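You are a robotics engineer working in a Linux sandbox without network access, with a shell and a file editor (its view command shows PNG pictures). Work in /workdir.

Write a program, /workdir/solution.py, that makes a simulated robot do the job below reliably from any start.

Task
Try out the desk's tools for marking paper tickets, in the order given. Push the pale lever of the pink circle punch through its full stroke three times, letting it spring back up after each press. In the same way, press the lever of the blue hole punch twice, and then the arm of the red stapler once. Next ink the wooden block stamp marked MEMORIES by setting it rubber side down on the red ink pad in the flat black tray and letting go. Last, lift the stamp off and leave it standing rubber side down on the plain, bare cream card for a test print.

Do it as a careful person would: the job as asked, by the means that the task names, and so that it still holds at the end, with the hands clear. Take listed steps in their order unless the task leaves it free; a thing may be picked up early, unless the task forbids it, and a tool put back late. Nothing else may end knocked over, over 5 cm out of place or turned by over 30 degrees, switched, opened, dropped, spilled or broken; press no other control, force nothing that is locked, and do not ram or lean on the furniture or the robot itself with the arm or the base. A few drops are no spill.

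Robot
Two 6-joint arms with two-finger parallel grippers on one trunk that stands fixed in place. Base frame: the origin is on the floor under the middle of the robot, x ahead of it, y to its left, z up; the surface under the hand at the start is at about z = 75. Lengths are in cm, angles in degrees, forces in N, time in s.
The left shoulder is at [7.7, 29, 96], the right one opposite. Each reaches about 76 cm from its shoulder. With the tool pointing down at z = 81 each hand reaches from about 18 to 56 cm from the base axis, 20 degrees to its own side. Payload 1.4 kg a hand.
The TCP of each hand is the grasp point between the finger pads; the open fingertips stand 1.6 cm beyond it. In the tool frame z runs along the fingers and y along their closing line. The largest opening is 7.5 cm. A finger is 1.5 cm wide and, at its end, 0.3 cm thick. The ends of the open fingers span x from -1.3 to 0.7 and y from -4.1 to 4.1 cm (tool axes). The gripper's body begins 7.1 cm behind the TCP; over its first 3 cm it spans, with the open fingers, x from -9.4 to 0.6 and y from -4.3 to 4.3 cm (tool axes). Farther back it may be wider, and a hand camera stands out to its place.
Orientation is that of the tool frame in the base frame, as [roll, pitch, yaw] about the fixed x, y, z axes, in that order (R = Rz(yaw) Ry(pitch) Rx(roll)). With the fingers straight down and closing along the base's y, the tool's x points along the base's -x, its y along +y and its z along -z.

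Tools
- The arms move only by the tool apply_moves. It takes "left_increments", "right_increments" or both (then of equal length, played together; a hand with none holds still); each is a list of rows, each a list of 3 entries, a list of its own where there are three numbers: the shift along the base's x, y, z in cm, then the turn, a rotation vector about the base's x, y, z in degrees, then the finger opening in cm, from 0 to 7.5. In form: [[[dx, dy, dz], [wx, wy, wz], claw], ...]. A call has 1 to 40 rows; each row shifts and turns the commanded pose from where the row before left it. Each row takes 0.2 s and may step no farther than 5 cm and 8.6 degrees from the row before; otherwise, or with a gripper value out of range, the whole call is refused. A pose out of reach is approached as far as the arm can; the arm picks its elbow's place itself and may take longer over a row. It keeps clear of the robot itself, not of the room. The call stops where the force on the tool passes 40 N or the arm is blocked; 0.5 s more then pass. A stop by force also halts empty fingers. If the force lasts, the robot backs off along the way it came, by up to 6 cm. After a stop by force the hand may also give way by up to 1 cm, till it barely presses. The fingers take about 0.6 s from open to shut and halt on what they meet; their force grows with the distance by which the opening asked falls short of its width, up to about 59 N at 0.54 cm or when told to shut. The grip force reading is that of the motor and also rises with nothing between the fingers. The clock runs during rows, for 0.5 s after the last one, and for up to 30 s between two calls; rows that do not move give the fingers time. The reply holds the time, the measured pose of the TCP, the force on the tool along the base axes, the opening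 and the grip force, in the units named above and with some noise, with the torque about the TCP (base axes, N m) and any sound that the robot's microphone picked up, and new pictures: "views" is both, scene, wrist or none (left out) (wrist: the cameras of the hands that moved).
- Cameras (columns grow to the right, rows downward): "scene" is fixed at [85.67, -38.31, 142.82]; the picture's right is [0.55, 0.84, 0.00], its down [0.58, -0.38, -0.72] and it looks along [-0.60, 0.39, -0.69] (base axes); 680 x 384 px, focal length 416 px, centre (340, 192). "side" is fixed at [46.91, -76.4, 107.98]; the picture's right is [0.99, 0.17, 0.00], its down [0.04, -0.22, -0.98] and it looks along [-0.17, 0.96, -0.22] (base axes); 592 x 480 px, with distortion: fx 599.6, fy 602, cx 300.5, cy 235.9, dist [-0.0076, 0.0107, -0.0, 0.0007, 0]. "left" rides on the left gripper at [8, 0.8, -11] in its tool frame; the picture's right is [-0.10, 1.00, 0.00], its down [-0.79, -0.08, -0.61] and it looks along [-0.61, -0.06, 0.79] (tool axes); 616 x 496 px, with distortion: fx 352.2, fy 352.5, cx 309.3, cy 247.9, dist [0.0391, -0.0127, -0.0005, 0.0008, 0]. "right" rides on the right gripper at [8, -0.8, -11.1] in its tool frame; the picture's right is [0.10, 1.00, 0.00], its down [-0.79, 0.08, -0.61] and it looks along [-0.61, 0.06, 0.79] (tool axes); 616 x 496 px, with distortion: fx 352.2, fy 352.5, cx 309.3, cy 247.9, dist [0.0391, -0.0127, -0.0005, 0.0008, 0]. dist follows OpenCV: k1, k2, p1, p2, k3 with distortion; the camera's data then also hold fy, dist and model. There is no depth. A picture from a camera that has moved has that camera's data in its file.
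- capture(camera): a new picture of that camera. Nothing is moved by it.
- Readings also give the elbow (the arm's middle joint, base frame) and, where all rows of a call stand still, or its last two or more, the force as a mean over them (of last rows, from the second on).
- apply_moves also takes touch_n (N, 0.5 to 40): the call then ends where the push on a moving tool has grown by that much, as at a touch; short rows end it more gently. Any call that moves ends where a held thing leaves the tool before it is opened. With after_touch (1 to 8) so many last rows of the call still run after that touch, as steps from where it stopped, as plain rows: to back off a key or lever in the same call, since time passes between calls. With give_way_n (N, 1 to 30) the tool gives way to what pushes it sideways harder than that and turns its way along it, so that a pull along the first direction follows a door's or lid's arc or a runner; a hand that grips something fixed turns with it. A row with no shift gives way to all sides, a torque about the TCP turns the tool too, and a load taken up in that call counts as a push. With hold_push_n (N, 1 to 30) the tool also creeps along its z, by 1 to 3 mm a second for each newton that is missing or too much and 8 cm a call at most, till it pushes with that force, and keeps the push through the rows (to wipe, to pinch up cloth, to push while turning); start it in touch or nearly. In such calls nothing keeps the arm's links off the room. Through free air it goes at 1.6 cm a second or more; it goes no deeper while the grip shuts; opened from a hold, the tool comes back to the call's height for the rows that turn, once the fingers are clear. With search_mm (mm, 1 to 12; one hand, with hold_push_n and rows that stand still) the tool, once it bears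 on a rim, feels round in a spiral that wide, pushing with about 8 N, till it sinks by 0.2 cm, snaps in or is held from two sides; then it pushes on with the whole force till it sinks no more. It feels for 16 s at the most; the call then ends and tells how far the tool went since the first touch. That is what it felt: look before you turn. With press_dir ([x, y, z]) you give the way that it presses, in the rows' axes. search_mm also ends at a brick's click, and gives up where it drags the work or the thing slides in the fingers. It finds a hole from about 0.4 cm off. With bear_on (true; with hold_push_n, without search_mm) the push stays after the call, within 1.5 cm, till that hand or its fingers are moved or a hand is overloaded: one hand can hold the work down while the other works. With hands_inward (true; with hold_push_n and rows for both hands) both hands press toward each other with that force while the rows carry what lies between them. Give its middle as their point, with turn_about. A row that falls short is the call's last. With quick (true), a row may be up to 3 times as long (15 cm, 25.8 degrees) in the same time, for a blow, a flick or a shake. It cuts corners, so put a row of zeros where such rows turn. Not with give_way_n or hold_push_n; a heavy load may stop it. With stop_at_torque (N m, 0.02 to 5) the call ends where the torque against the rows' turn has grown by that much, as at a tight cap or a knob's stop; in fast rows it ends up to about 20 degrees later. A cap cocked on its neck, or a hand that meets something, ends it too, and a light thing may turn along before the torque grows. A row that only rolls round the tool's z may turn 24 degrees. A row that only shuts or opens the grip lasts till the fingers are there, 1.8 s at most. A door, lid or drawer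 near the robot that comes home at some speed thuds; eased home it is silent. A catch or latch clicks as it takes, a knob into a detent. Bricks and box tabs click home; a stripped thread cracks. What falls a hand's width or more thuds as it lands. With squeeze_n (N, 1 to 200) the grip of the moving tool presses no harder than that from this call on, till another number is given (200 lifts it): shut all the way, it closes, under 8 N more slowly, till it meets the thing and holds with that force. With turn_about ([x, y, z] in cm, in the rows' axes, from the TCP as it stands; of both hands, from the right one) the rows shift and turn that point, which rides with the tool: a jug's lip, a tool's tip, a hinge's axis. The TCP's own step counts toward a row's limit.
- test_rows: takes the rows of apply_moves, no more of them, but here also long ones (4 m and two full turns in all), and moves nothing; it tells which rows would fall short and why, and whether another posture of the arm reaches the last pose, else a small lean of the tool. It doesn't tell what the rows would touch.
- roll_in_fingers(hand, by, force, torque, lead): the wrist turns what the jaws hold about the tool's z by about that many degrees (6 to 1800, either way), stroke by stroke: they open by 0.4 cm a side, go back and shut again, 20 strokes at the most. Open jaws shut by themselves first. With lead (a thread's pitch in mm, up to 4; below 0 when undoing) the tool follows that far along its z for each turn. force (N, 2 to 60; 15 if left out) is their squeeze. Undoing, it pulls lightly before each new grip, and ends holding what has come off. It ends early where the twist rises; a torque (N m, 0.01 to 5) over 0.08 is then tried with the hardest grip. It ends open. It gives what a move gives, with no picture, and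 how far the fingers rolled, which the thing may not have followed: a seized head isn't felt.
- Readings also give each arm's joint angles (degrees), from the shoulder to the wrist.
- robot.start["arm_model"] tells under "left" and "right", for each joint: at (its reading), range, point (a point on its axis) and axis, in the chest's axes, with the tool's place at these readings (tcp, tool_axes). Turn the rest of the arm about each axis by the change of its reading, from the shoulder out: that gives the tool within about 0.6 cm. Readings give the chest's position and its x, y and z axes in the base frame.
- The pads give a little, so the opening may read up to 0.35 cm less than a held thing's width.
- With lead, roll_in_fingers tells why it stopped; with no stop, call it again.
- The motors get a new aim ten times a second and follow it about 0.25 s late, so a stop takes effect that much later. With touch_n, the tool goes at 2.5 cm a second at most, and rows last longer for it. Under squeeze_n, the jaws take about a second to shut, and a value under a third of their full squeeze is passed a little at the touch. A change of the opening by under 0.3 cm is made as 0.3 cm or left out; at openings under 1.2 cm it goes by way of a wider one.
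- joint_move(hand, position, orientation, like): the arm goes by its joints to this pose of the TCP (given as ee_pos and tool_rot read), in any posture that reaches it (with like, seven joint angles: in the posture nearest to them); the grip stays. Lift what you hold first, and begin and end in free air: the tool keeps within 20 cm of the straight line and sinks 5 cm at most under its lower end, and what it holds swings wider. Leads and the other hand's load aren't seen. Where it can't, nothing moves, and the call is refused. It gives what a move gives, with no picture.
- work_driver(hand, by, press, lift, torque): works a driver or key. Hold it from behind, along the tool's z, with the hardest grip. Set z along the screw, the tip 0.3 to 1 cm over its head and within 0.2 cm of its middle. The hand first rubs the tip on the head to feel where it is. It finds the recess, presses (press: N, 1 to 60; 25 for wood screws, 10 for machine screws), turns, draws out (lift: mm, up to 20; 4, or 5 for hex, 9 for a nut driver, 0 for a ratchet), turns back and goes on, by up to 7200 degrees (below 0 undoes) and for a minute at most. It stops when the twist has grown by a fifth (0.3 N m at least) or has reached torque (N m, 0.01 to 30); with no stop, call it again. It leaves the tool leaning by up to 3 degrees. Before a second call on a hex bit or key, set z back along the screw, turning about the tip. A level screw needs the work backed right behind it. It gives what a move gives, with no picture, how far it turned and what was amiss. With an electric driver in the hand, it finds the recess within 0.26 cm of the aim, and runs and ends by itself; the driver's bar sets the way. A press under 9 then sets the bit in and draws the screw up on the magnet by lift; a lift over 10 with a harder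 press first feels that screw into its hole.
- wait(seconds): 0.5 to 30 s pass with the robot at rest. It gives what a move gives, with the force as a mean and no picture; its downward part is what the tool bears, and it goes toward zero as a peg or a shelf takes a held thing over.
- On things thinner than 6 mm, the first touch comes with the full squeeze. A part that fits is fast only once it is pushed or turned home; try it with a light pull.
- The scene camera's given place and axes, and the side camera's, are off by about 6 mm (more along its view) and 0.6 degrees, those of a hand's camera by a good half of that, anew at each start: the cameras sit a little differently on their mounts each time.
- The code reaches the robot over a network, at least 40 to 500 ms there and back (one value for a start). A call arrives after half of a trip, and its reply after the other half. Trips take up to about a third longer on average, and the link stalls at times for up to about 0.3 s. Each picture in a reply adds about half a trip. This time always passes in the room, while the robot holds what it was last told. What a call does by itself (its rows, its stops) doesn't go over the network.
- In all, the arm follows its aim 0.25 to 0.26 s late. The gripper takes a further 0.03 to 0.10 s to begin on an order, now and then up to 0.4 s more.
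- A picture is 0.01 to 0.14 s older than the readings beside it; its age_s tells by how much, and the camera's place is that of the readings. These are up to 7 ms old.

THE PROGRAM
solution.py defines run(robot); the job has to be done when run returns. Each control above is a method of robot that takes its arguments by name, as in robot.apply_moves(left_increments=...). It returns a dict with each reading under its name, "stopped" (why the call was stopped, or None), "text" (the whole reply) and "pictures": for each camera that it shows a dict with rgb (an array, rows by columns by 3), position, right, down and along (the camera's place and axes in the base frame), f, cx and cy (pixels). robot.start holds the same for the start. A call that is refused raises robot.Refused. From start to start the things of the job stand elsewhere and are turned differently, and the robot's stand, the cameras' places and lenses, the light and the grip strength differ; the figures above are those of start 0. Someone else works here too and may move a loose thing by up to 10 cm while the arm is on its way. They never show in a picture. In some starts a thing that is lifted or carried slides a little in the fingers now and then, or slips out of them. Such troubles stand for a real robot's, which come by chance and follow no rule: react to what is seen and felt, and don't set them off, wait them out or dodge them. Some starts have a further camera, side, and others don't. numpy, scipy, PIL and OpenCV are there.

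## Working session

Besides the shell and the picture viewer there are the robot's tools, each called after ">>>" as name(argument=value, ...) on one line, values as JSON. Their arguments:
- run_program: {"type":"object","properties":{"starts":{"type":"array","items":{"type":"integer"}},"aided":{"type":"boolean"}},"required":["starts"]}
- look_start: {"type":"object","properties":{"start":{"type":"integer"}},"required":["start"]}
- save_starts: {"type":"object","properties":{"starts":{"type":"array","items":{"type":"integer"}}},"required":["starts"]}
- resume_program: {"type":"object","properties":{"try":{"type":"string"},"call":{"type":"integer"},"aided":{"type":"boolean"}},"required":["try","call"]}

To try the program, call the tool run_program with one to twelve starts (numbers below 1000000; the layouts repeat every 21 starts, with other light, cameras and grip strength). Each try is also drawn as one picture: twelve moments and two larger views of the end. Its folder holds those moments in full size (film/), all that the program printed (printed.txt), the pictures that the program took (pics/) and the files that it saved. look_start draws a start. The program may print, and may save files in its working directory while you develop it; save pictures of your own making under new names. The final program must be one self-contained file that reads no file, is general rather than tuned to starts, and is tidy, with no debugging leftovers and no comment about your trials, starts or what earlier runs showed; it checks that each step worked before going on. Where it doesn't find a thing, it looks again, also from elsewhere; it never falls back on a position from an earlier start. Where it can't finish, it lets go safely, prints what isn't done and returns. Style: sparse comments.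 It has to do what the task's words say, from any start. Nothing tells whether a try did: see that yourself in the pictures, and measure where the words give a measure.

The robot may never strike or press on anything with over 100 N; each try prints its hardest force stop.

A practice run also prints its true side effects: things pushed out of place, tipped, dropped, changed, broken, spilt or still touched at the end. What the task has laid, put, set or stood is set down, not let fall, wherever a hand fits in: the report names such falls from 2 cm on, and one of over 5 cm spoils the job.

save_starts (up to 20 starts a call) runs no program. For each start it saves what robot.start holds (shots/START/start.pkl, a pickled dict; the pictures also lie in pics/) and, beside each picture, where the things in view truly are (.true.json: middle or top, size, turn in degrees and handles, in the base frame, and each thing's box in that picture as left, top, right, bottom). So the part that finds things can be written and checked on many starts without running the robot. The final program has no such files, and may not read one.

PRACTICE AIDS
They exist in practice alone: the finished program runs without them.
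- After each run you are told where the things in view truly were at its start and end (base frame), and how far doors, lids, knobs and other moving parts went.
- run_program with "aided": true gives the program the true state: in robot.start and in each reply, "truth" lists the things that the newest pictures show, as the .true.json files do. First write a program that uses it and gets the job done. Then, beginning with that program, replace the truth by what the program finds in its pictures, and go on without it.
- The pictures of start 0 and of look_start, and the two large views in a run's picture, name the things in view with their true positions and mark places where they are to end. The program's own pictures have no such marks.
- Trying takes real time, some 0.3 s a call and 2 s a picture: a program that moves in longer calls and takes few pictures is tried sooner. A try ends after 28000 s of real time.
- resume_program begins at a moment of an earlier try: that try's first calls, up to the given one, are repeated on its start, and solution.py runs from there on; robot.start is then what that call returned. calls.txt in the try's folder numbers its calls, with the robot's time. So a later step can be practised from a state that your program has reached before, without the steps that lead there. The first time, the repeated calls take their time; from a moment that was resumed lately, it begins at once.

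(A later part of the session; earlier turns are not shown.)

```bash
cd /workdir && ls && wc -l src/* && cat build.sh && cat src/c_job.py
```

```text
__pycache__
build.sh
dev
pics
runs
shots
solution.py
src
start0
view
  513 src/a_vision.py
  252 src/b_arm.py
  584 src/c_job.py
   78 src/z_debug.py
 1427 total
#!/bin/bash
cd /workdir
{ cat src/a_vision.py; echo; echo; cat src/b_arm.py; echo; echo; cat src/c_job.py; [ "$1" != final ] && { [ "$1" == skip ] && echo "SKIP = True" || echo "SKIP = False"; cat src/z_debug.py; }; } > solution.py
python3 -m py_compile solution.py; wc -l solution.py
# The job

# Where each lever is pressed, how far it sinks there, and the force that brings it home.
LEVERS = {
    CIRCLE_PUNCH: ((2.3, 0, 7.25), 2.25, 24),
    HOLE_PUNCH: ((3.7, 0, 7.2), 2.0, 21),
    STAPLER: ((4.0, 0, 5.7), 1.8, 15),
}
FINGERTIP = 1.6
TOUCH = 4.8
PLACING_TILTS = (-20, 50)
LIKELY, SURE = 0.45, 0.62
HANDING_COST = 0.4
REGRIP_COST = 3.0
# Where the other hand waits, in the stamp's frame, before it takes the stamp over.
WATCHING = np.array([12.0, 0, 10.0]), pointing(180, 15)


def top_of(thing):
    return thing.place[2] + thing.shape.points[:, 2].max()


def risk(room):
    """A cost that grows steeply as the room to spare runs out."""
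    return np.exp(-np.maximum(room, -5) / 0.7)


def grip_height(tilt):
    """High enough for the fingertips to stay off what the stamp stands on."""
    return 2.25 - 0.003 * min(tilt, 50)


def grips(stamp):
    """Ways to hold the stamp: the hand's pose in its frame, and a cost."""
    if stamp.upright:
        tilts = np.arange(0, 56, 5)
        ways = np.c_[combinations([0], tilts, (0, 0.8, 1.5, 2.1)), combinations([90], tilts, (0, 0.7))]
        for heading, tilt, back in ways.T:
            grip = grip_height(tilt) * UP - back * yawed(heading)[:, 0], pointing(heading, tilt)
            yield grip, 0.002 * tilt + 0.04 * back ** 2 + heading / 300
    else:
        for axes in pointing(*combinations((0, 90), np.arange(-180, 180, 5))):
            yield (1.25 * UP - axes[:, 2], axes), 0.0


def width_at(grip):
    return np.abs(grip[1][:, 1]) @ [6.0, 3.0, 2.5]


def taking_grip(grip):
    """How the other hand can take the stamp's +x end and stay clear of this grip, or None."""
    corners = np.array([(far, 0, z) for z, far, _ in (FINGER[0], FINGER[-1])])
    for tilt in range(45, 72, 2):
        place, axes = np.array([2.2, 0, grip_height(tilt)]), pointing(180, tilt)
        gaps = place[0] + corners @ axes[0] - grip[0][0] - corners @ grip[1][0]
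        if width_at(grip) < 4 and askew(grip) < 20 and (gaps > [0.6, 1.7]).all():
            return place, axes
    return None


def rim_left(target, places, yaws):
    """How far the rubber stays within the card or the pad's felt, at poses in their frame."""
    _, length, width = target.patch
    along, across = np.abs([np.cos(np.radians(yaws)), np.sin(np.radians(yaws))])
    return np.minimum(length / 2 - np.abs(places[..., 0]) - 2.7 * along - 1.2 * across,
                      width / 2 - np.abs(places[..., 1]) - 2.7 * across - 1.2 * along)


def spots_on(target):
    """Places and yaws in the card's or the pad's frame at which the stamp stands wholly on it, and their costs."""
    yaw, x, y = combinations(np.arange(0, 360, 7.5), np.arange(-1, 1.1, 0.5), np.arange(-1, 1.1, 0.5))
    places = np.c_[x, y, np.full_like(x, target.points[:, 2].max())]
    rim = rim_left(target, places, yaw)
    good = rim >= 0.3
    return places[good], yaw[good], (0.08 * (x ** 2 + y ** 2) + 0.7 * risk(rim))[good]


def askew(grip):
    """How far from upright the stamp stays, where the hand leans as far as it may to set it down."""
    tilt = leaning(grip[1])[1]
    return abs(tilt - np.clip(tilt, *PLACING_TILTS))


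def hand_at(places, axes, grip, tilts=PLACING_TILTS):
    """The hand's poses for poses of the stamp; where the hand may lean no farther, the stamp tilts."""
    heading, tilt = leaning(grip[1])
    hand = pointing(heading, np.clip(tilt, *tilts))
    points = (STAMP.points - grip[0]) @ grip[1] @ hand.T
    return places - axes @ np.r_[points.mean(0)[:2], points[:, 2].min()], axes @ hand


class Job:
    def __init__(self, robot):
        self.robot = robot
        self.arms = [Arm(robot, side) for side in ("left", "right")]
        self.things = {}
        self.missed = {shape: [] for shape in THINGS}
        self.spots = {target: spots_on(target) for target in (INK_PAD, CARD)}
        self.strokes = dict.fromkeys(LEVERS, 0)
        self.regrips = self.fumbles = 0

    def obstacles(self, *but):
        return [thing for shape, thing in self.things.items() if shape not in but]

    def other(self, arm):
        return self.arms[arm is self.arms[0]]

    @property
    def holder(self):
        return next((arm for arm in self.arms if arm.grip), None)

    def park(self, arm):
        heading = 40 * np.sign(arm.points[0, 1])
        place = arm.points[0] * [1, 1, 0] + yawed(heading) @ [23, 0, 97]
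        if np.linalg.norm(place - arm.place) > 4:
            arm.travel(place, pointing(heading, 0), self.obstacles(), 2.0)

    # Looking

    def views(self):
        """Pictures of the desk from the fixed cameras, then from one place after the other."""
        for camera in ("scene", "side"):
            if camera == "scene" or camera in self.robot.start["pictures"]:
                yield View(self.robot.capture(camera=camera)["pictures"][camera])
        for arm in sorted(self.arms, key=lambda arm: arm is self.holder):
            self.park(self.other(arm))
            inward = -np.sign(arm.points[0, 1])
            for x, y, heading in ((24, 0, 0), (28, 20, 0), (34, 18, -70), (32, -8, 70)):
                place = arm.points[0] * [1, 1, 0] + [x, y * inward, 96]
                arm.travel(place, pointing(heading * inward, 0), self.obstacles(), 2.0)
                yield arm.view_past_load()

    def seek(self, shape, view):
        """The best fit of a thing anywhere in the view; the stamp may have fallen over, or be on the pad."""
        for tool in self.obstacles(shape, STAMP, INK_PAD, CARD):
            view.hide(tool.at(tool.shape.points), 1)
        ways = [shape, *FALLEN_STAMPS] if shape is STAMP else [shape]
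        fit = best_of(search(way, view) for way in ways)
        if shape is STAMP and INK_PAD in self.things:
            raised = best_of(search(way, view, top_of(self.things[INK_PAD])) for way in ways)
            fit = raised if raised and self.under(raised) is INK_PAD else fit
        if fit:
            fit.shape = shape
        return fit

    def survey(self, shapes):
        """Looks for things in one view after the other, till it is sure of them all."""
        scores = dict.fromkeys(shapes, LIKELY)
        for view in self.views():
            for shape in shapes:
                fit = scores[shape] < SURE and self.seek(shape, view)
                if fit and any(np.linalg.norm(fit.place - place) < 4 for place in self.missed[shape]):
                    fit.score -= 0.25
                if fit and fit.score > scores[shape]:
                    self.things[shape], scores[shape] = fit, fit.score
            if min(scores.values()) >= SURE:
                break

    def find(self, shape):
        if shape not in self.things:
            self.survey([shape])
        if shape not in self.things:
            raise Mishap(f"the {shape.name} is nowhere to be seen")
        return self.things[shape]

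    def forget(self, shape):
        """Drops what may have been a false sighting, so that the thing is looked for anew."""
        self.missed[shape].append(self.things.pop(shape).place)

    def under(self, stamp):
        """The pad or the card, if the stamp is on it."""
        for shape in {INK_PAD, CARD} & set(self.things):
            ground = self.things[shape]
            if abs(stamp.level - top_of(ground)) < 0.5 and rim_left(shape, ground.local(stamp.middle), 0) > -1.5:
                return shape
        return None

    def locate(self, shape, view, guess, doubt):
        """Fits a thing at its guessed pose, else near it, else anywhere."""
        fit = track(guess, view, doubt)
        if fit.score < (0.88 if doubt is RESTING else 0.75):
            fit = best_of([fit, track(guess, view), track(climb(guess, view), view)])
        if fit.score < 0.7 or shape is STAMP and doubt is RESTING and fit.score < 0.92:
            fit = best_of([fit, self.seek(shape, view)])
        if fit.score < LIKELY:
            self.forget(shape)
            raise Mishap(f"the {shape.name} is not where it was")
        if shape.period == 180 and fit.axes[:, 0] @ guess.axes[:, 0] < 0:
            fit.axes = fit.reversed().axes
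        fit.shape = shape
        return fit

    def sight(self, arm, shape):
        """Looks from the hand at a thing, to learn how the two lie; tells how far off that was."""
        thing = self.things[shape]
        ground = shape is STAMP and self.under(thing) or shape
        known, before = self.things[ground], thing.local(arm.place)
        view = arm.view_past_load((0.025 if ground is STAMP else 0.05, 0.7))
        if arm.grip and view.shows(thing) < 0.2:
            return 0.0
        # Seen nearly end on, the stamp shows little of how it is turned or how far off it is.
        grazing = shape is STAMP and view.elevation(thing) < 28
        guess = known
        if ground is not shape:
            guess = Thing(ground.topped(None, known.local(thing.at(STAMP.points))), *known.pose)
        fit = self.locate(ground, view, guess, UNTURNED if grazing and ground is STAMP else RESTING)
        arm.correct(view, fit.error)
        # A small misfit is the fixed camera's error, which all things share.
        shift = fit.place - known.place
        moved = np.linalg.norm(shift) > (1.7 if ground is STAMP else 3.5)
        carried = Thing(STAMP, *fit.world(*known.own(*thing.pose)))
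        for other in () if moved else self.things.values():
            other.place = other.place + shift
        self.things[ground] = fit
        if ground is not shape:
            self.things[STAMP] = self.locate(STAMP, view, carried, FIXED if grazing else RESTING)
        found = self.things[shape]
        if np.linalg.norm(found.place - thing.place) > 3.5 or angle_between(found.axes, thing.axes) > 35:
            raise Mishap(f"the {shape.name} has been moved")
        return np.linalg.norm(found.local(arm.place) - before)

    def look_from_afar(self, arm, shape, axes):
        self.park(self.other(arm))
        arm.travel(*arm.lookout(self.find(shape), axes, self.obstacles()), self.obstacles(), 1.0)
        self.sight(arm, shape)

    def close_in(self, arm, shape, goal):
        """Brings the hand just above the pose that goal() gives, till a look from there agrees."""
        for _ in range(3):
            arm.travel(*arm.raised(*goal(), 3.5), self.obstacles(), 0.5)
            if self.sight(arm, shape) < 1.0:
                return
        raise Mishap(f"the hand does not come to rest over the {shape.name}")

    # Levers

    def plan_press(self, thing):
        plans = []
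        spot, stroke, _ = LEVERS[thing.shape]
        swing, tilt = combinations(np.arange(-40, 41, 10), np.arange(0, 36, 5))
        for arm in self.arms:
            axes = pointing(arm.bearing(thing.at(spot)) + swing, tilt)
            places = thing.at(spot) - FINGERTIP * axes[:, :, 2]
            room = np.min([arm.leeway(places + 4 * UP, axes), arm.leeway(places - 11 * UP, axes),
                           arm.clearance(places - stroke * UP, axes, self.obstacles(thing.shape), 0.0)], axis=0)
            far = np.linalg.norm(thing.at(spot) - arm.points[0])
            marks = np.minimum(room, 3) - 0.03 * np.abs(tilt - 10) - 0.01 * np.abs(swing) - 0.02 * far
            best = np.argmax(marks)
            plans.append((marks[best], room[best], arm, axes[best]))
        _, room, arm, axes = max(plans, key=lambda plan: plan[0])
        if room < 0:
            self.forget(thing.shape)
            raise Mishap(f"the {thing.shape.name} is out of reach")
        return arm, axes

    def press(self, shape, times):
        """Works a lever through its full stroke, letting it spring back each time."""
        spot, stroke, force = LEVERS[shape]
        arm, axes = self.plan_press(self.find(shape))

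        def touch():
            return self.things[shape].at(spot) - FINGERTIP * axes[:, 2], axes

        arm.set_fingers(0.0)
        self.look_from_afar(arm, shape, axes)
        while self.strokes[shape] < times:
            self.close_in(arm, shape, touch)
            arm.steer(*arm.raised(*touch(), 1.2), within=0.2, slack=0.5)
            if not self.stroke(arm, touch()[0][2] - stroke, force):
                raise Mishap(f"the {shape.name} did not go through its stroke")
            self.strokes[shape] += 1
            arm.steer(*arm.raised(*touch(), 3.5), within=0.8)

    def stroke(self, arm, home, force):
        """Pushes down till the lever lies firm, and lets go; tells whether that was at the stroke's end."""
        pushed, firm = 0.0, 0
        while pushed < 13 and arm.place[2] > home - 1.2 and arm.push < force + 6:
            height, push = arm.place[2], arm.push
            step = 1.0 if push < 13 else 0.7
            try:
                arm.lower(step, pace=0.5 if height > home + 1.3 else 0.15)
            except Mishap:
                # As the paper gives way, the lever may strike its stop hard enough to halt the arm.
                return push > 12 and abs(height - home) < 1.2
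            pushed += step
            firm = firm + 1 if height - arm.place[2] < 0.12 * step else 0
            if firm >= 2 and arm.push > force:
                break
        sunk, push = home - arm.place[2], arm.push
        arm.lower(-pushed)
        return abs(sunk) < 1.0 and (push > force or firm >= 2)

    # Planning for the stamp

    def hazard(self, arm, places, axes, opening):
        """The cost of too little reach or room for the hand at these poses."""
        cost = 4 * risk(arm.leeway(places, axes))
        within = np.flatnonzero(cost < 5)
        gaps = np.full(len(cost), -5.0)
        for part in np.array_split(within, len(within) // 2000 + 1):
            gaps[part] = arm.clearance(places[part], axes[part], self.obstacles(STAMP, INK_PAD, CARD), opening)
        return cost + 2.5 * risk(gaps)

    def best_spot(self, arm, target, grip):
        """The cost of setting the stamp down with this grip, and its pose in the target's frame."""
        places, yaws, cost = self.spots[target]
        poses = hand_at(*self.things[target].world(places, yawed(yaws)), grip)
        cost = cost + self.hazard(arm, *poses, width_at(grip) + 1)
        best = np.argmin(cost)
        return cost[best] + 0.04 * askew(grip) + risk(7 - askew(grip) / 5), (places[best], yawed(yaws[best]))

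    def handing_cost(self, arm, target, grip):
        taking = taking_grip(grip)
        if not taking:
            return np.inf
        return HANDING_COST + self.fumbles + self.best_spot(self.other(arm), target, taking)[0]

    def plan_grip(self, arms, stamp, target):
        """The cost, arm, stamp's frame and grip that best suit where the stamp is and where it is to go."""
        best = 9.0, None, None, None
        for arm, (grip, cost) in itertools.product(arms, grips(stamp)):
            ways = stamp, stamp.reversed()
            places, axes = map(np.array, zip(*(way.world(*grip) for way in ways)))
            hazards = self.hazard(arm, places, axes, width_at(grip) + 1.5)
            cost += hazards.min()
            if cost < best[0]:
                short = grip[0] + [0.5, 0, 0], grip[1]
                cost += min(self.best_spot(arm, target, grip)[0], self.handing_cost(arm, target, short),
                            REGRIP_COST + self.regrips + askew(grip) / 50)
            if cost < best[0]:
                best = cost, arm, ways[np.argmin(hazards)], grip
        return best

    def choose_grip(self, arms, target):
        _, arm, way, grip = self.plan_grip(arms, self.things[STAMP], target)
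        if not arm:
            self.forget(STAMP)
            raise Mishap(f"no hand can take the stamp to the {target.name}")
        self.things[STAMP] = way
        return arm, grip

    def look_ahead(self):
        """Makes those spots on the pad dear from which it is hard to get the stamp to the card."""
        self.find(CARD)
        pad = self.find(INK_PAD)
        places, yaws, cost = spots_on(INK_PAD)
        for yaw in np.unique(yaws % 180):
            stamp = Thing(STAMP, *pad.world(places[0] * UP, yawed(yaw)))
            cost[yaws % 180 == yaw] += min(self.plan_grip(self.arms, stamp, CARD)[0], 2.5)
        self.spots[INK_PAD] = places, yaws, cost - cost.min()

    def widest(self, arm, place, axes, width):
        """The widest opening that keeps the fingers clear of what stands round the stamp."""
        openings = np.linspace(WIDE, width + 1.2, 6)
        gaps = [arm.clearance(place[None], axes[None], self.obstacles(STAMP, INK_PAD, CARD), opening)[0]
                for opening in openings]
        return openings[np.argmin(risk(np.array(gaps)) + risk((openings - width) / 2))]

    # Moving the stamp

    def close_on(self, arm, grip):
        opening = arm.opening
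        try:
            arm.set_fingers(0.0)
            if abs(arm.width - width_at(grip) + 0.1) > 0.5:
                raise Mishap("the fingers missed the stamp")
        except Mishap:
            arm.set_fingers(opening)
            raise
        arm.grip = grip
        self.things.pop(STAMP)

    def check_hold(self, arm):
        """Looks at how the stamp sits in the fingers; tells how far it has slid."""
        view, before = arm.view(EXACT), arm.grip
        fit = track(arm.held, view, GRIPPED, arm.axes, reach=1.2)
        if fit.score > LIKELY:
            arm.grip = fit.own(*arm.pose)
        return np.linalg.norm(arm.grip[0] - before[0]) + 0.1 * angle_between(arm.grip[1], before[1])

    def pick(self, target):
        self.find(STAMP)
        arm, grip = self.choose_grip(self.arms, target)
        arm.set_fingers(WIDE)
        self.look_from_afar(arm, STAMP, self.things[STAMP].world(*grip)[1])
        arm, grip = self.choose_grip([arm], target)

        def grasp():
            return self.things[STAMP].world(*grip)

        arm.set_fingers(self.widest(arm, *grasp(), width_at(grip)))
        self.close_in(arm, STAMP, grasp)
        arm.steer(*arm.raised(*grasp(), 2.2), slack=0.6)
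        arm.steer(*grasp(), pace=0.7, touch=TOUCH)
        if arm.push > TOUCH:
            if arm.place[2] > grasp()[0][2] + 1.2:
                raise Mishap("the fingers came down on something")
            arm.steer(arm.place + 0.5 * UP, arm.axes)
        self.close_on(arm, grip)
        arm.rise(3.0)
        return arm

    def plan_meeting(self, giver, taker):
        """A pose for the stamp that is low over the desk and that both hands reach with ease."""
        x, y, lift, yaw = combinations(np.arange(28, 62, 3), np.arange(-15, 16, 3), (4, 7, 10), np.arange(0, 360, 15))
        places, axes = np.c_[x, y, DESK + lift], yawed(yaw)
        hands = [(arm, *hand_at(places, axes, grip, (0, 90)))
                 for arm, grip in ((giver, giver.grip), (taker, taking_grip(giver.grip)), (taker, WATCHING))]
        cost = 0.02 * lift + 0.002 * np.abs(wrapped(yaw + 90 * np.sign(giver.points[0, 1])))
        for (arm, spots, turns), back in itertools.product(hands, (0, 5)):
            cost = cost + 20 * risk(arm.leeway(spots - back * turns[:, :, 2], turns) / 1.5)
        good = np.argsort(cost)[:1500]
        for arm, spots, turns in hands:
            cost[good] += 20 * risk(arm.clearance(spots[good], turns[good], self.obstacles(), WIDE, arm.grip))
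        best = good[np.argmin(cost[good])]
        return places[best], axes[best]

    def hand_over(self, giver):
        taker = self.other(giver)
        meeting = self.plan_meeting(giver, taker)
        taker.set_fingers(WIDE)
        taker.travel(*hand_at(*meeting, WATCHING), self.obstacles(), 1.0)
        giver.travel(*hand_at(*meeting, giver.grip, (0, 90)), self.obstacles(), 0.7)
        try:
            self.take(taker, giver)
            giver.grip = None
            giver.set_fingers(WIDE)
        finally:
            self.things.pop(STAMP, None)
            empty = self.other(self.holder or giver)
            empty.steer(empty.place - 6 * empty.axes[:, 2], empty.axes, within=1.0)
        return taker

    def take(self, taker, giver):
        """Shuts the free hand on the end of the stamp that the other holds out."""
        self.check_hold(giver)
        self.things[STAMP] = giver.held
        stamp = self.sight_held(taker, GRIPPED * [1, 1, 1, 2, 20, 1], giver.held.axes)
        pitch = stamp.axes[2, 0] - giver.held.axes[2, 0]
        grip = taking_grip((giver.grip[0], turn([0, pitch, 0]) @ giver.grip[1]))
        if not grip:
            raise Mishap("the stamp has slid in the fingers")
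        place, axes = stamp.world(*grip)
        taker.steer(place - 3.5 * axes[:, 2], axes, within=0.4)
        taker.steer(*self.sight_held(taker, UNTURNED / 20, LEVEL).world(*grip), pace=0.7)
        self.close_on(taker, grip)

    def sight_held(self, taker, doubt, frame):
        view = taker.view((0.02, 0.5))
        fit = self.things[STAMP] = track(self.things[STAMP], view, doubt, frame)
        if fit.score < LIKELY:
            raise Mishap("the stamp is not to be seen in the other hand")
        taker.correct(view, fit.error)
        return fit

    def put(self, arm, target):
        def goal():
            return hand_at(*self.things[target].world(*spot), arm.grip)

        spot = self.best_spot(arm, target, arm.grip)[1]
        self.look_from_afar(arm, target, goal()[1])
        spot = self.best_spot(arm, target, arm.grip)[1]
        self.close_in(arm, target, goal)
        if self.check_hold(arm) > 1.2:
            raise Mishap("the stamp has slid in the fingers")
        arm.steer(*arm.raised(*goal(), 1.5), within=0.25, slack=0.5)
        self.set_down(arm, goal()[0][2])
        self.let_go(arm, top_of(self.things[target]))

    def set_down(self, arm, height):
        """Lowers the stamp till it bears, then takes the push off again."""
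        start = arm.place[2]
        for steps in range(1, 15):
            before = arm.place[2]
            arm.lower(0.4)
            above, halted = arm.place[2] - height, before - arm.place[2] < 0.15
            if halted and (arm.push > 3.8 and above < 0.5 or arm.push > 6 and above < 1.5):
                arm.lower(start - arm.place[2] - 0.4 * steps + 0.2)
                return
            if arm.push > 8 or above < -1.5:
                break
        raise Mishap("the stamp did not come to rest where it should")

    def let_go(self, arm, level):
        stamp, width = arm.held, width_at(arm.grip)
        if stamp.upright:
            self.things[STAMP] = Thing(STAMP, np.r_[stamp.middle[:2], level], yawed(stamp.yaw))
        arm.grip = None
        arm.set_fingers(self.widest(arm, *arm.pose, width))
        arm.rise(5.0)

    def stand_stamp(self, target):
        """Stands the stamp on the pad or the card, lets go, and looks whether it stands there."""
        self.find(target)
        if target is INK_PAD:
            self.look_ahead()
        arm = self.holder or self.pick(target)
        self.check_hold(arm)
        handing, direct = self.handing_cost(arm, target, arm.grip), self.best_spot(arm, target, arm.grip)[0]
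        if min(handing, direct) > REGRIP_COST + self.regrips:
            self.regrips += 1
            self.put_back(arm)
            raise Mishap("the stamp needs a new grip")
        if handing < direct:
            self.fumbles += 1
            arm = self.hand_over(arm)
            self.fumbles -= 1
            self.check_hold(arm)
        self.put(arm, target)
        self.look_from_afar(arm, STAMP, arm.axes)
        stamp, ground = self.things[STAMP], self.things[target]
        if not stamp.upright or rim_left(target, ground.local(stamp.place), stamp.yaw - ground.yaw) < -0.4:
            raise Mishap(f"the stamp does not stand wholly on the {target.name}")

    def make_print(self):
        """Takes the stamp to the card, by way of the pad if it has been anywhere else since."""
        if not self.holder and not (self.find(STAMP).upright and self.under(self.things[STAMP])):
            self.stand_stamp(INK_PAD)
        self.stand_stamp(CARD)

    def put_back(self, arm):
        """Stands the stamp on the pad, or else on a bare part of the desk."""
        if INK_PAD in self.things and self.best_spot(arm, INK_PAD, arm.grip)[0] < 4:
            return self.put(arm, INK_PAD)
        self.park(self.other(arm))
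        bare = desk_plan()[::4, ::4][bare_desk(next(self.views()), 21)[::4, ::4] > 0]
        if not len(bare):
            raise Mishap("no bare part of the desk is to be seen")
        yaws = np.arange(0, 360, 15)
        places, axes = hand_at(np.repeat(bare, len(yaws), 0), yawed(np.tile(yaws, len(bare))), arm.grip)
        # The next grip may need the hand to lean another way.
        cost = self.hazard(arm, places, axes, WIDE) + 0.02 * np.abs(np.linalg.norm(places - arm.points[0], axis=1) - 36)
        best = np.argmin(cost)
        arm.travel(*arm.raised(places[best], axes[best], 2.0), self.obstacles(), 0.7)
        self.set_down(arm, places[best, 2])
        self.let_go(arm, DESK)

    # Putting it together

    def draw_back(self):
        """Lifts both hands clear, and parks those that are empty."""
        for arm in self.arms:
            try:
                if arm.place[2] < DESK + 10:
                    arm.rise(4.0)
                if not arm.grip:
                    self.park(arm)
            except Mishap as why:
                print(f"Also, {why}.")

    def attempt(self, action, *args):
        for _ in range(8):
            try:
                return action(*args)
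            except Mishap as why:
                print(f"Trying again: {why}.")
                self.draw_back()
        return action(*args)

    def work(self):
        steps = [
            ("three strokes of the circle punch", self.press, CIRCLE_PUNCH, 3),
            ("two strokes of the hole punch", self.press, HOLE_PUNCH, 2),
            ("one stroke of the stapler", self.press, STAPLER, 1),
            ("inking the stamp", self.stand_stamp, INK_PAD),
            ("standing the stamp on the card", self.make_print),
        ]
        try:
            self.survey(THINGS)
            while steps:
                self.attempt(*steps[0][1:])
                steps.pop(0)
        except Mishap as why:
            print(f"Stopped: {why}. Not done: {', '.join(step[0] for step in steps)}.")
        try:
            if self.holder:
                self.put_back(self.holder)
        except Mishap as why:
            print(f"The stamp could not be put down: {why}.")
        self.draw_back()


def run(robot):
    Job(robot).work()
```

```bash
cd /workdir && cat src/a_vision.py
```

```text
"""Tries out the desk's punches and stapler, then inks the stamp and stands it on the card.

The fixed cameras tell roughly where things are. Before each touch the hand's camera fits a
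model of the thing to its picture, which tells where the hand truly is beside it.
Lengths are in cm and forces in N; a pose is a place and a matrix of axes in the base frame.
"""
import itertools

import cv2
import numpy as np
from scipy.spatial.transform import Rotation

DESK = 75.0
UP = np.array([0.0, 0.0, 1.0])
LEVEL = np.eye(3)
WIDE = 7.5


class Mishap(Exception):
    """Something went wrong that another attempt may put right."""


# Geometry

def turn(rotvec):
    return Rotation.from_rotvec(rotvec).as_matrix()


def rotvec_of(matrix):
    return Rotation.from_matrix(matrix).as_rotvec()


def yawed(degrees):
    return turn(np.multiply.outer(np.radians(degrees), UP))


def pointing(heading, tilt):
    """Tool axes with the fingers leaning from straight down toward a heading, closing level."""
    lean = turn(np.multiply.outer(np.radians(tilt), [0.0, -1.0, 0.0]))
    return yawed(heading) @ lean @ np.diag([-1.0, 1.0, -1.0])


def heading_of(vector):
    return np.degrees(np.arctan2(vector[..., 1], vector[..., 0]))


def leaning(axes):
    """The heading and tilt of tool axes."""
    return heading_of(axes[:, 1]) - 90, np.degrees(np.arctan2(-axes[2, 0], -axes[2, 2]))


def angle_between(axes, other):
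    return np.degrees(np.linalg.norm(rotvec_of(axes @ other.T)))


def wrapped(degrees, period=360):
    return (degrees + period / 2) % period - period / 2


def ramp(x, zero, one):
    return np.clip((x - zero) / (one - zero), 0, 1)


def combinations(*choices):
    return np.array(list(itertools.product(*choices)), float).T


def mirrored(*points):
    return np.unique([(x, side * y, z) for x, y, z in points for side in (-1.0, 1.0)], axis=0)


def block(x0, x1, half, z0, z1, cut=0.0):
    """A box that is symmetric in y, with its upright edges cut off."""
    plan = [(x0, half - cut), (x0 + cut, half), (x1 - cut, half), (x1, half - cut)]
    return mirrored(*[(x, y, z) for x, y in plan for z in (z0, z1)])


# Models

class Shape:
    """Convex parts from the bottom up, each with its colour (None where it may look any way).

    patch is the middle, length and width of what shows of the main colour from above, and lie
    the turn (in degrees) that lays the shape down as it is looked for.
    """

    def __init__(self, name, colour, patch, parts, period=360, lie=(0, 0, 0)):
        self.name, self.colour, self.patch, self.parts, self.period = name, colour, patch, parts, period
        self.lie = turn(np.radians(lie))
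        self.boxes = [(points.min(0), points.max(0)) for _, points in parts]
        self.points = np.vstack([points for _, points in parts])

    def topped(self, colour, points):
        return Shape(self.name, self.colour, self.patch, [*self.parts, (colour, points)], self.period)


# The levers' free ends lie toward +x.
CIRCLE_PUNCH = Shape("circle punch", "pink", ((0.5, 0, 1.2), 14.0, 8.4), [
    ("pink", block(-7.33, 7.3, 4.15, 0, 1.15)),
    (None, block(-7.35, 1.2, 2.7, 1.2, 2.9)),
    (None, block(-5.3, 0.2, 1.6, 2.9, 5.0)),
    ("pink", block(-7.3, -5.3, 2.65, 3.0, 5.0)),
    ("pale", mirrored((-7.1, 1.8, 4.9), (-6.9, 1.8, 3.9), (3.45, 1.8, 7.4), (3.55, 1.8, 6.6))),
])
HOLE_PUNCH = Shape("hole punch", "blue", ((0.3, 0, 5.5), 9.0, 10.8), [
    ("dark", block(-5.15, 5.23, 5.7, 0, 1.6, 0.6)),
    ("blue", block(-4.3, -0.3, 5.05, 1.6, 3.65, 0.25)),
    ("blue", mirrored((-3.1, 5.4, 3.8), (0.3, 5.3, 6.15), (0, 2.5, 6.4), (0.55, 5.3, 5.3))),
    ("blue", mirrored((0.3, 5.3, 6.15), (0, 2.5, 6.4), (0.55, 5.3, 5.3), (4.55, 5.45, 6.8),
                      (4.85, 2.5, 6.7), (4.3, 2.5, 7.2))),
])
STAPLER = Shape("stapler", "red", ((0, 0, 4.7), 14.0, 3.8), [
    ("dark", block(-7.45, 7.43, 1.9, 0, 0.6, 0.8)),
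    (None, block(3.2, 6.6, 1.2, 0.6, 0.8)),
    (None, block(-6.8, -3.8, 1.3, 0.6, 2.8)),
    ("red", mirrored((-7.15, 1.7, 3.15), (-6.95, 1.25, 4.1), (0.7, 1.85, 4.9), (0.7, 0.9, 5.7),
                     (6.8, 0.7, 4.55), (6.3, 1.35, 5.6), (5.85, 1.7, 4.7))),
])
INK_PAD = Shape("ink pad", "red", ((0, 0, 1.55), 7.7, 4.9), [
    ("dark", block(-4.5, 4.5, 3.1, 0, 1.2, 0.3)),
    ("red", block(-3.82, 3.82, 2.4, 1.2, 1.6)),
], 180)
RUBBER = block(-2.8, 2.8, 1.3, 0, 0.3)
WOOD = np.vstack([block(-3.0, 3.0, 1.5, 0.55, 2.3, 0.2), block(-2.8, 2.8, 1.3, 0.35, 2.5)])
STAMP = Shape("stamp", "wood", ((0, 0, 1.7), 6.3, 3.6), [(None, RUBBER), ("wood", WOOD)], 180)
GLARING_STAMP = Shape("stamp", "tan", None, [(None, RUBBER), ("tan", WOOD), ("faded", block(-2.9, 2.9, 1.6, 2.4, 2.4))])
FALLEN_STAMPS = [
    Shape("stamp", "wood", ((0, 0.5, 1.4), 6.3, 2.8), [("brick", RUBBER), ("wood", WOOD)], lie=(90, 0, 0)),
    Shape("stamp", "wood", ((-1.5, 0, 1.4), 4.0, 3.2), [("brick", RUBBER), ("wood", WOOD)], lie=(0, 90, 0)),
    Shape("stamp", "brick", ((0, 0, 0), 5.6, 2.6), [("brick", RUBBER), ("wood", WOOD)], 180, lie=(180, 0, 0)),
]
CARD = Shape("card", "cream", ((0, 0, 0), 10.5, 7.4), [("cream", block(-5.25, 5.25, 3.7, 0, 0))], 180)
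THINGS = (CIRCLE_PUNCH, HOLE_PUNCH, STAPLER, INK_PAD, STAMP, CARD)

# Cuts through a finger in tool axes: z, how far it reaches toward -x, and its thickness.
FINGER = [(1.55, -0.3, 0.33), (0.2, -1.5, 0.56), (-1.0, -2.35, 0.8), (-4.3, -4.4, 2.17), (-5.8, -9.5, 2.65)]


def hand_shape(opening):
    parts = []
    for side in (-1, 1):
        cuts = [[(x, side * (opening / 2 + y), z) for x, y in ((0.5, 0), (0.5, thick), (far, 0), (far, 0.2))]
                for z, far, thick in FINGER]
        parts += [("dark", np.vstack(cuts[:3])), ("dark", np.vstack(cuts[2:4])), (None, np.vstack(cuts[3:]))]
    parts.append((None, block(-9.4, 0.7, max(opening / 2 + 2.6, 4.6), -10.0, -5.7)))
    return Shape("hand", "dark", None, parts)


# Vision

EXACT = (1e-5, 1e-3)


def sample(image, uv):
    uv = np.asarray(uv, np.float32)
    return cv2.remap(image, uv[..., 0], uv[..., 1], cv2.INTER_LINEAR, borderValue=0)


def camera_pose(picture):
    axes = np.array([picture["right"], picture["down"], picture["along"]], float).T
    return np.array(picture["position"], float), Rotation.from_matrix(axes).as_matrix()


class View:
    """A picture whose camera may truly be turned about a pivot and shifted: its error."""

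    def __init__(self, picture, pose=None, pivot=None, doubt=EXACT):
        self.rgb = np.asarray(picture["rgb"])
        self.size = np.array(self.rgb.shape[1::-1])
        self.place, self.axes = pose or camera_pose(picture)
        self.pivot = self.place if pivot is None else pivot
        self.doubt = np.repeat(doubt, 3)
        self.focal = np.array([picture["f"], picture.get("fy", picture["f"])])
        self.centre = np.array([picture["cx"], picture["cy"]])
        self.radial = np.array(picture.get("dist", (0, 0)), float)[:2]
        self.free = np.ones(self.rgb.shape[:2], np.uint8)
        self.colours = None

    def project(self, points, error=None):
        if error is not None:
            points = (points - self.pivot - error[3:]) @ turn(error[:3]) + self.pivot
        local = (points - self.place) @ self.axes
        xy = np.clip(local[..., :2] / np.maximum(local[..., 2:], 0.2), -20, 20)
        r2 = np.minimum((xy ** 2).sum(-1, keepdims=True), 1.5)
        return xy * (1 + self.radial[0] * r2 + self.radial[1] * r2 ** 2) * self.focal + self.centre

    def settle(self, error):
        """Takes an error as known."""
        rotation = turn(error[:3])
        self.place, self.axes = self.pivot + error[3:] + rotation @ (self.place - self.pivot), rotation @ self.axes
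        self.doubt = np.repeat(EXACT, 3)

    def scale(self, place):
        return self.focal[0] / np.linalg.norm(place - self.place)

    def elevation(self, thing):
        """From how steep an angle the thing is seen."""
        ray = self.place - thing.middle
        return np.degrees(np.arcsin(ray[2] / np.linalg.norm(ray)))

    def hide(self, points, margin=4):
        hull = cv2.convexHull(np.round(self.project(points)).astype(np.int32))
        cv2.fillConvexPoly(self.free, hull, 0)
        cv2.polylines(self.free, [hull], True, 0, 2 * margin)

    def shows(self, thing):
        """What share of the thing's top is in the picture and not hidden."""
        low, high = thing.shape.boxes[-1]
        top = combinations(*np.linspace(low, high, 9).T[:2], high[2:]).T
        return sample(self.free, self.project(thing.at(top))[None]).mean()

    def colour(self, name):
        if self.colours is None:
            self.colours = self._classify(*self._balanced())
        return self.colours[name]

    def _balanced(self):
        """Log colour ratios and log brightness, measured against the white desk."""
        log = np.log(cv2.GaussianBlur(self.rgb.astype(np.float32), (0, 0), 0.8) + 4)
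        chroma, light = log[..., [0, 2]] - log[..., [1]], log.max(-1)
        desk = combinations(np.arange(24, 75, 0.7), np.arange(-45, 55, 0.7), [DESK]).T
        uv = np.round(self.project(desk)).astype(int)
        uv = uv[((uv >= 0) & (uv < self.size)).all(1)]
        uv = uv[self.free[uv[:, 1], uv[:, 0]] > 0]
        if len(uv) < 100:
            uv = np.mgrid[0:self.size[0]:8, 0:self.size[1]:8].reshape(2, -1).T
        c, bright = cv2.blur(chroma, (5, 5))[uv[:, 1], uv[:, 0]], light[uv[:, 1], uv[:, 0]]
        plain = (bright > np.percentile(bright, 75) - 0.5) & (np.abs(c).max(1) < 0.25)
        if plain.sum() > 20:
            c, bright, uv = c[plain], bright[plain], uv[plain]
        basis = np.c_[np.ones(len(uv)), uv / self.size - 0.5]
        cast = np.r_[[np.median(c, 0)], np.zeros((2, 2))]
        for width in (0.04, 0.03, 0.02, 0.02):
            w = np.exp(-((c - basis @ cast) ** 2).sum(1) / (2 * width ** 2)) + 1e-6
            cast = np.linalg.solve(basis.T * w @ basis + np.diag([0, 0.005, 0.005]) * w.sum(), basis.T * w @ c)
        cols, rows = np.meshgrid(*(np.arange(n) / n - 0.5 for n in self.size))
        chroma -= cast[0] + cols[..., None] * cast[1] + rows[..., None] * cast[2]
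        return chroma, light - np.median(bright)

    @staticmethod
    def _classify(chroma, light):
        u, v = chroma[..., 0], chroma[..., 1]
        hue, strength = np.degrees(np.arctan2(v, u)), np.hypot(u, v)
        soft = cv2.GaussianBlur(chroma, (0, 0), 1.0)
        tint, off_tint = soft @ np.float32([0.5, -0.87]), np.abs(soft @ np.float32([0.87, 0.5]))
        lit = ramp(light, -1.7, -1.2)

        def band(middle, half, edge, weak, strong):
            return ramp(np.abs(hue - middle), half + edge, half - edge) * ramp(strength, weak, strong) * lit

        colours = {
            "blue": band(122, 35, 10, 0.12, 0.35),
            "red": band(-3, 12, 4, 0.2, 0.55),
            "brick": band(-20, 12, 3, 0.25, 0.45) * ramp(strength, 0.95, 0.75),
            "pink": np.minimum(band(16, 10, 4, 0.15, 0.45) + band(-75, 15, 5, 0.35, 0.7), 1),
            "wood": band(-58, 19, 6, 0.09, 0.22) * ramp(strength, 0.95, 0.7),
            "tan": band(-58, 19, 6, 0.2, 0.42) * ramp(strength, 0.95, 0.7),
            "faded": ramp(strength, 0.42, 0.2),
            "cream": ramp(tint, 0.015, 0.075) * ramp(tint, 0.24, 0.16) * ramp(off_tint, 0.07, 0.035)
            * ramp(light, -0.8, -0.5),
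            "dark": ramp(light, -0.45, -0.95) * ramp(strength, 0.45, 0.25),
            "pale": ramp(light, -0.95, -0.45) * ramp(strength, 0.3, 0.12),
            "white": ramp(light, -0.8, -0.5) * ramp(np.hypot(tint, off_tint), 0.08, 0.05),
        }
        return {name: share.astype(np.float32) for name, share in colours.items()}


class Thing:
    """A shape at a pose; its origin is the middle of its underside."""

    def __init__(self, shape, place, axes):
        self.shape, self.place, self.axes = shape, np.array(place, float), axes
        self.score, self.error = 0.0, np.zeros(6)

    @property
    def yaw(self):
        return heading_of(self.axes[:, 0])

    @property
    def upright(self):
        return self.axes[2, 2] > 0.8

    @property
    def middle(self):
        return self.at(self.shape.points.mean(0))

    @property
    def level(self):
        return self.at(self.shape.points)[:, 2].min()

    def at(self, points):
        return np.asarray(points, float) @ self.axes.T + self.place

    def local(self, points):
        return (points - self.place) @ self.axes

    @property
    def pose(self):
        return self.place, self.axes

    def world(self, place, axes):
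        return self.at(place), self.axes @ axes

    def own(self, place, axes):
        return self.local(place), self.axes.T @ axes

    def nudged(self, x, frame=LEVEL):
        return Thing(self.shape, self.place + frame @ x[3:6], turn(frame @ x[:3]) @ self.axes)

    def reversed(self):
        return Thing(self.shape, self.place, self.axes @ yawed(180))

    def distance(self, points):
        local = self.local(points)
        beyond = np.array([np.maximum(low - local, local - high) for low, high in self.shape.boxes])
        return (np.linalg.norm(np.maximum(beyond, 0), axis=-1) + np.minimum(beyond.max(-1), 0)).min(0)

    def parts(self, view):
        """The parts from the farthest to the nearest."""
        return self.shape.parts[::-1] if self.local(view.place)[2] < 0 else self.shape.parts

    def drawn(self, view, error):
        """The parts' outlines in the picture, and an image that tells which part shows where."""
        label = np.full(view.free.shape, 255, np.uint8)
        outlines = []
        for k, (_, points) in enumerate(self.parts(view)):
            uv = view.project(self.at(points), error).astype(np.float32)
            ring = cv2.convexHull(uv, returnPoints=False)[:, 0]
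            cv2.fillConvexPoly(label, np.round(uv[ring] * 8).astype(np.int32), k, shift=3)
            outlines.append((points[ring], uv[ring]))
        return outlines, label


def running(values):
    return np.pad(np.cumsum(values, 1), ((0, 0), (1, 0)))


def edges(thing, view, error, span):
    """Rows of: a point on the thing's outline, its normal, the edge found there, its contrast."""
    outlines, label = thing.drawn(view, error)
    names = [name for name, _ in thing.parts(view)]
    depth = int(np.clip(0.35 * view.scale(thing.place), 2, 5))
    steps, offsets = np.arange(-span - depth, span + depth) + 0.5, np.arange(-span, span + 1)
    found = [np.zeros((0, 8))]
    for k, (points, uv) in enumerate(outlines):
        if names[k] is None or len(uv) < 3:
            continue
        along = np.roll(uv, -1, 0) - uv
        lengths = np.linalg.norm(along, axis=1) + 1e-3
        run = np.r_[0, np.cumsum(lengths)]
        marks = np.linspace(0, run[-1], int(np.clip(run[-1] / 3, 12, 120)), endpoint=False)
        i = np.searchsorted(run, marks, "right") - 1
        share = ((marks - run[i]) / lengths[i])[:, None]
        body = points[i] * (1 - share) + np.roll(points, -1, 0)[i] * share
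        spot = view.project(thing.at(body), error)
        normal = np.c_[along[i, 1], -along[i, 0]] / lengths[i, None]
        shown = ((spot > 4) & (spot < view.size - 5)).all(1)
        body, spot, normal = body[shown], spot[shown], normal[shown]
        inner, outer = (label[tuple(np.round(spot + s * normal).astype(int).T[::-1])] for s in (-2, 2))
        for other in np.unique(outer[inner == k]):
            beyond = "desk" if other == 255 else names[other]
            if beyond in (None, names[k]) or k < other < 255 or beyond == "desk" and names[k] in ("pale", "faded"):
                continue
            pick = (inner == k) & (outer == other)
            line = spot[pick, None] + steps[:, None] * normal[pick, None]
            profile = sample(view.colour(names[k]), line)
            if beyond != "desk":
                profile = (profile - sample(view.colour(beyond), line)) / 2
            total, blind = running(profile), running(sample(view.free, line) == 0)
            drop = (2 * total[:, depth:-depth] - total[:, :-2 * depth] - total[:, 2 * depth:]) / depth
            drop[blind[:, 2 * depth:] > blind[:, :-2 * depth]] = 0
            best = np.argmax(drop * (1 - 0.4 * (offsets / span) ** 2), 1)
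            peak = drop[np.arange(len(best)), best]
            near = np.maximum(drop - 0.6 * peak[:, None], 0) * (np.abs(offsets - offsets[best, None]) <= depth)
            shift = near @ offsets / (near.sum(1) + 1e-9)
            rows = np.c_[body[pick], normal[pick], spot[pick] + shift[:, None] * normal[pick], peak]
            found.append(rows[peak > 0.25])
    return np.vstack(found)


def match(thing, view, error=None):
    """Up to 1, where the thing is in sight, has its colours and stands out from what is round it."""
    outlines, label = thing.drawn(view, error)
    inside = (label < 255).astype(np.uint8)
    x, y, w, h = cv2.boundingRect(inside)
    if w * h < 20:
        return 0.0
    rim = int(np.clip(0.9 * view.scale(thing.place), 4, 16))
    box = np.s_[max(y - rim, 0):y + h + rim, max(x - rim, 0):x + w + rim]
    label, inside, free = label[box], inside[box], view.free[box] > 0
    gap = cv2.distanceTransform(1 - inside, cv2.DIST_L2, 3)
    ring = (gap > 1.5) & (gap <= rim) & free
    sums = {}
    for k, (name, _) in enumerate(thing.parts(view)):
        if name:
            values = view.colour(name)[box][(label == k) & free]
            sums[name] = sums.get(name, 0) + np.array([values.sum(), len(values)])
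    main = thing.shape.colour
    if sums[main][1] < 12 or ring.sum() < 12:
        return 0.0
    weights = np.sqrt([count for _, count in sums.values()])
    means = {name: total / max(count, 1) for name, (total, count) in sums.items()}
    agree = min(weights @ list(means.values()) / weights.sum(), means[main] + 0.1)
    whole = cv2.contourArea(cv2.convexHull(np.vstack([uv for _, uv in outlines])))
    in_sight = min(1.0, (inside * free).sum() / (0.5 * whole))
    return float((agree - view.colour(main)[box][ring].mean()) * in_sight)


# How far a pose may be off: turns about, and shifts along, the base's axes or those of the hand that grips.
RESTING = np.array([1e-4, 1e-4, 1.0, 10.0, 10.0, 1e-3])
GRIPPED = np.array([0.03, 0.1, 0.03, 1.2, 0.1, 1.2])
UNTURNED = RESTING * [1, 1, 1e-4, 1, 1, 1]
FIXED = np.full(6, 1e-5)


def refine(thing, view, doubt=RESTING, frame=LEVEL, reach=2.0):
    """Fits the thing's pose and the camera's error to the edges in the picture."""
    sigma = np.r_[doubt, view.doubt]
    x = np.zeros(12)
    for cm in np.geomspace(reach, 0.25, 7):
        span = int(np.clip(cm * view.scale(thing.place), 3, 45))
        found = edges(thing.nudged(x, frame), view, x[6:], span)
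        if len(found) < 8:
            break

        def miss(y):
            uv = view.project(thing.nudged(y, frame).at(found[:, :3]), y[6:])
            return ((uv - found[:, 5:7]) * found[:, 3:5]).sum(1)

        slope = np.array([(miss(x + d) - miss(x)) * 1e4 for d in np.eye(12) * 1e-4]).T
        noise = max(1.0, span / 3)
        for _ in range(3):
            r = miss(x)
            w = found[:, 7] / (noise ** 2 + r ** 2) * min(1.0, 60 / len(found))
            x -= np.linalg.solve(np.diag(sigma ** -2) + slope.T * w @ slope, x / sigma ** 2 + slope.T * w @ r)
    fitted = thing.nudged(x, frame)
    fitted.error = x[6:]
    fitted.score = match(fitted, view, fitted.error) - 0.02 * max(0, ((x[6:] / view.doubt) ** 2).sum() - 12)
    return fitted


def track(thing, view, doubt=RESTING, frame=LEVEL, reach=2.0):
    """Fits a thing that is about where it is expected, in each of the ways that it may look."""
    guesses = [thing, thing.reversed()][:thing.shape.period // 180]
    if thing.shape is STAMP:
        others = [GLARING_STAMP] if thing.upright else FALLEN_STAMPS[1:]
        guesses += [Thing(shape, *thing.pose) for shape in others]
    fits = [refine(guess, view, doubt, frame, reach) for guess in guesses]
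    fit = max(fits, key=lambda fit: fit.score - np.linalg.norm(fit.axes[:, 2] - thing.axes[:, 2]))
    fit.shape = thing.shape
    return fit


def climb(thing, view):
    """Shifts and turns a rough guess in steps for as long as it matches better."""
    thing.score = match(thing, view)
    steps = np.diag([0, 0, 0.15, 1.2, 1.2, 0])[2:5]
    for size in (1, 1, 1, 0.5, 0.5):
        for step in np.vstack([steps, -steps]) * size:
            other = thing.nudged(step)
            other.score = match(other, view)
            thing = max(thing, other, key=lambda t: t.score)
    return thing


def desk_plan():
    """A grid of points over the desk, half a centimetre apart."""
    x, y = np.meshgrid(np.arange(14, 82, 0.5), np.arange(-52, 60, 0.5))
    return np.dstack([x, y, np.full_like(x, DESK)])


def bare_desk(view, width):
    """Which cells of the plan show the white desk for so many cells across."""
    white = sample(view.colour("white") * view.free, view.project(desk_plan())) > 0.5
    return cv2.erode(white.astype(np.uint8), np.ones((width, width)), borderValue=0)


def desk_top(view):
    """Which cells of the plan lie within the desk's outline."""
    white = cv2.dilate(bare_desk(view, 7), np.ones((7, 7)))
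    if white.any():
        cv2.fillConvexPoly(white, cv2.convexHull(cv2.findNonZero(white)), 1)
    return white > 0


def search(shape, view, level=DESK):
    """The best fit of the shape anywhere on the desk in this picture, or None."""
    middle, length, width = shape.patch
    grid = desk_plan() + (level - DESK + ((middle - shape.points) @ shape.lie[2]).max()) * UP
    plan = sample(view.colour(shape.colour) * view.free, view.project(grid))
    dx, dy = np.meshgrid(*[np.arange(-10, 10.1, 0.5)] * 2)
    response = np.zeros_like(plan)
    for a in np.radians(np.arange(0, 180, 15)):
        out = np.maximum(np.abs(dx * np.cos(a) + dy * np.sin(a)) - length / 2,
                         np.abs(dy * np.cos(a) - dx * np.sin(a)) - width / 2)
        core, ring = out <= 0, (out > 0.7) & (out < 2.5)
        response = np.maximum(response, cv2.filter2D(plan, -1, core / core.sum() - ring / ring.sum()))
    peaks = (response == cv2.dilate(response, np.ones((11, 11)))) & (response > 0.15) & desk_top(view)
    guesses = []
    for peak in grid[peaks][np.argsort(-response[peaks])[:6]]:
        ways = yawed(np.arange(0, shape.period, 15)) @ shape.lie
        turned = [Thing(shape, peak - axes @ middle, axes) for axes in ways]
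        marks = np.array([match(guess, view) for guess in turned])
        tops = (marks >= np.roll(marks, 1)) & (marks >= np.roll(marks, -1))
        guesses += [(marks[k], turned[k]) for k in np.flatnonzero(tops)]
    climbed = [climb(guess, view) for _, guess in sorted(guesses, key=lambda g: -g[0])[:8]]
    fits = [refine(guess, view) for guess in sorted(climbed, key=lambda t: -t.score)[:3]]
    return best_of(fits + [refine(fit.reversed(), view) for fit in fits[:1] if shape.period == 360])


def best_of(fits):
    """The best fit. With its rubber turned away, a fallen stamp looks much like an upright one."""
    return max(filter(None, fits), key=lambda fit: fit.score - 0.06 * fit.upright, default=None)
```

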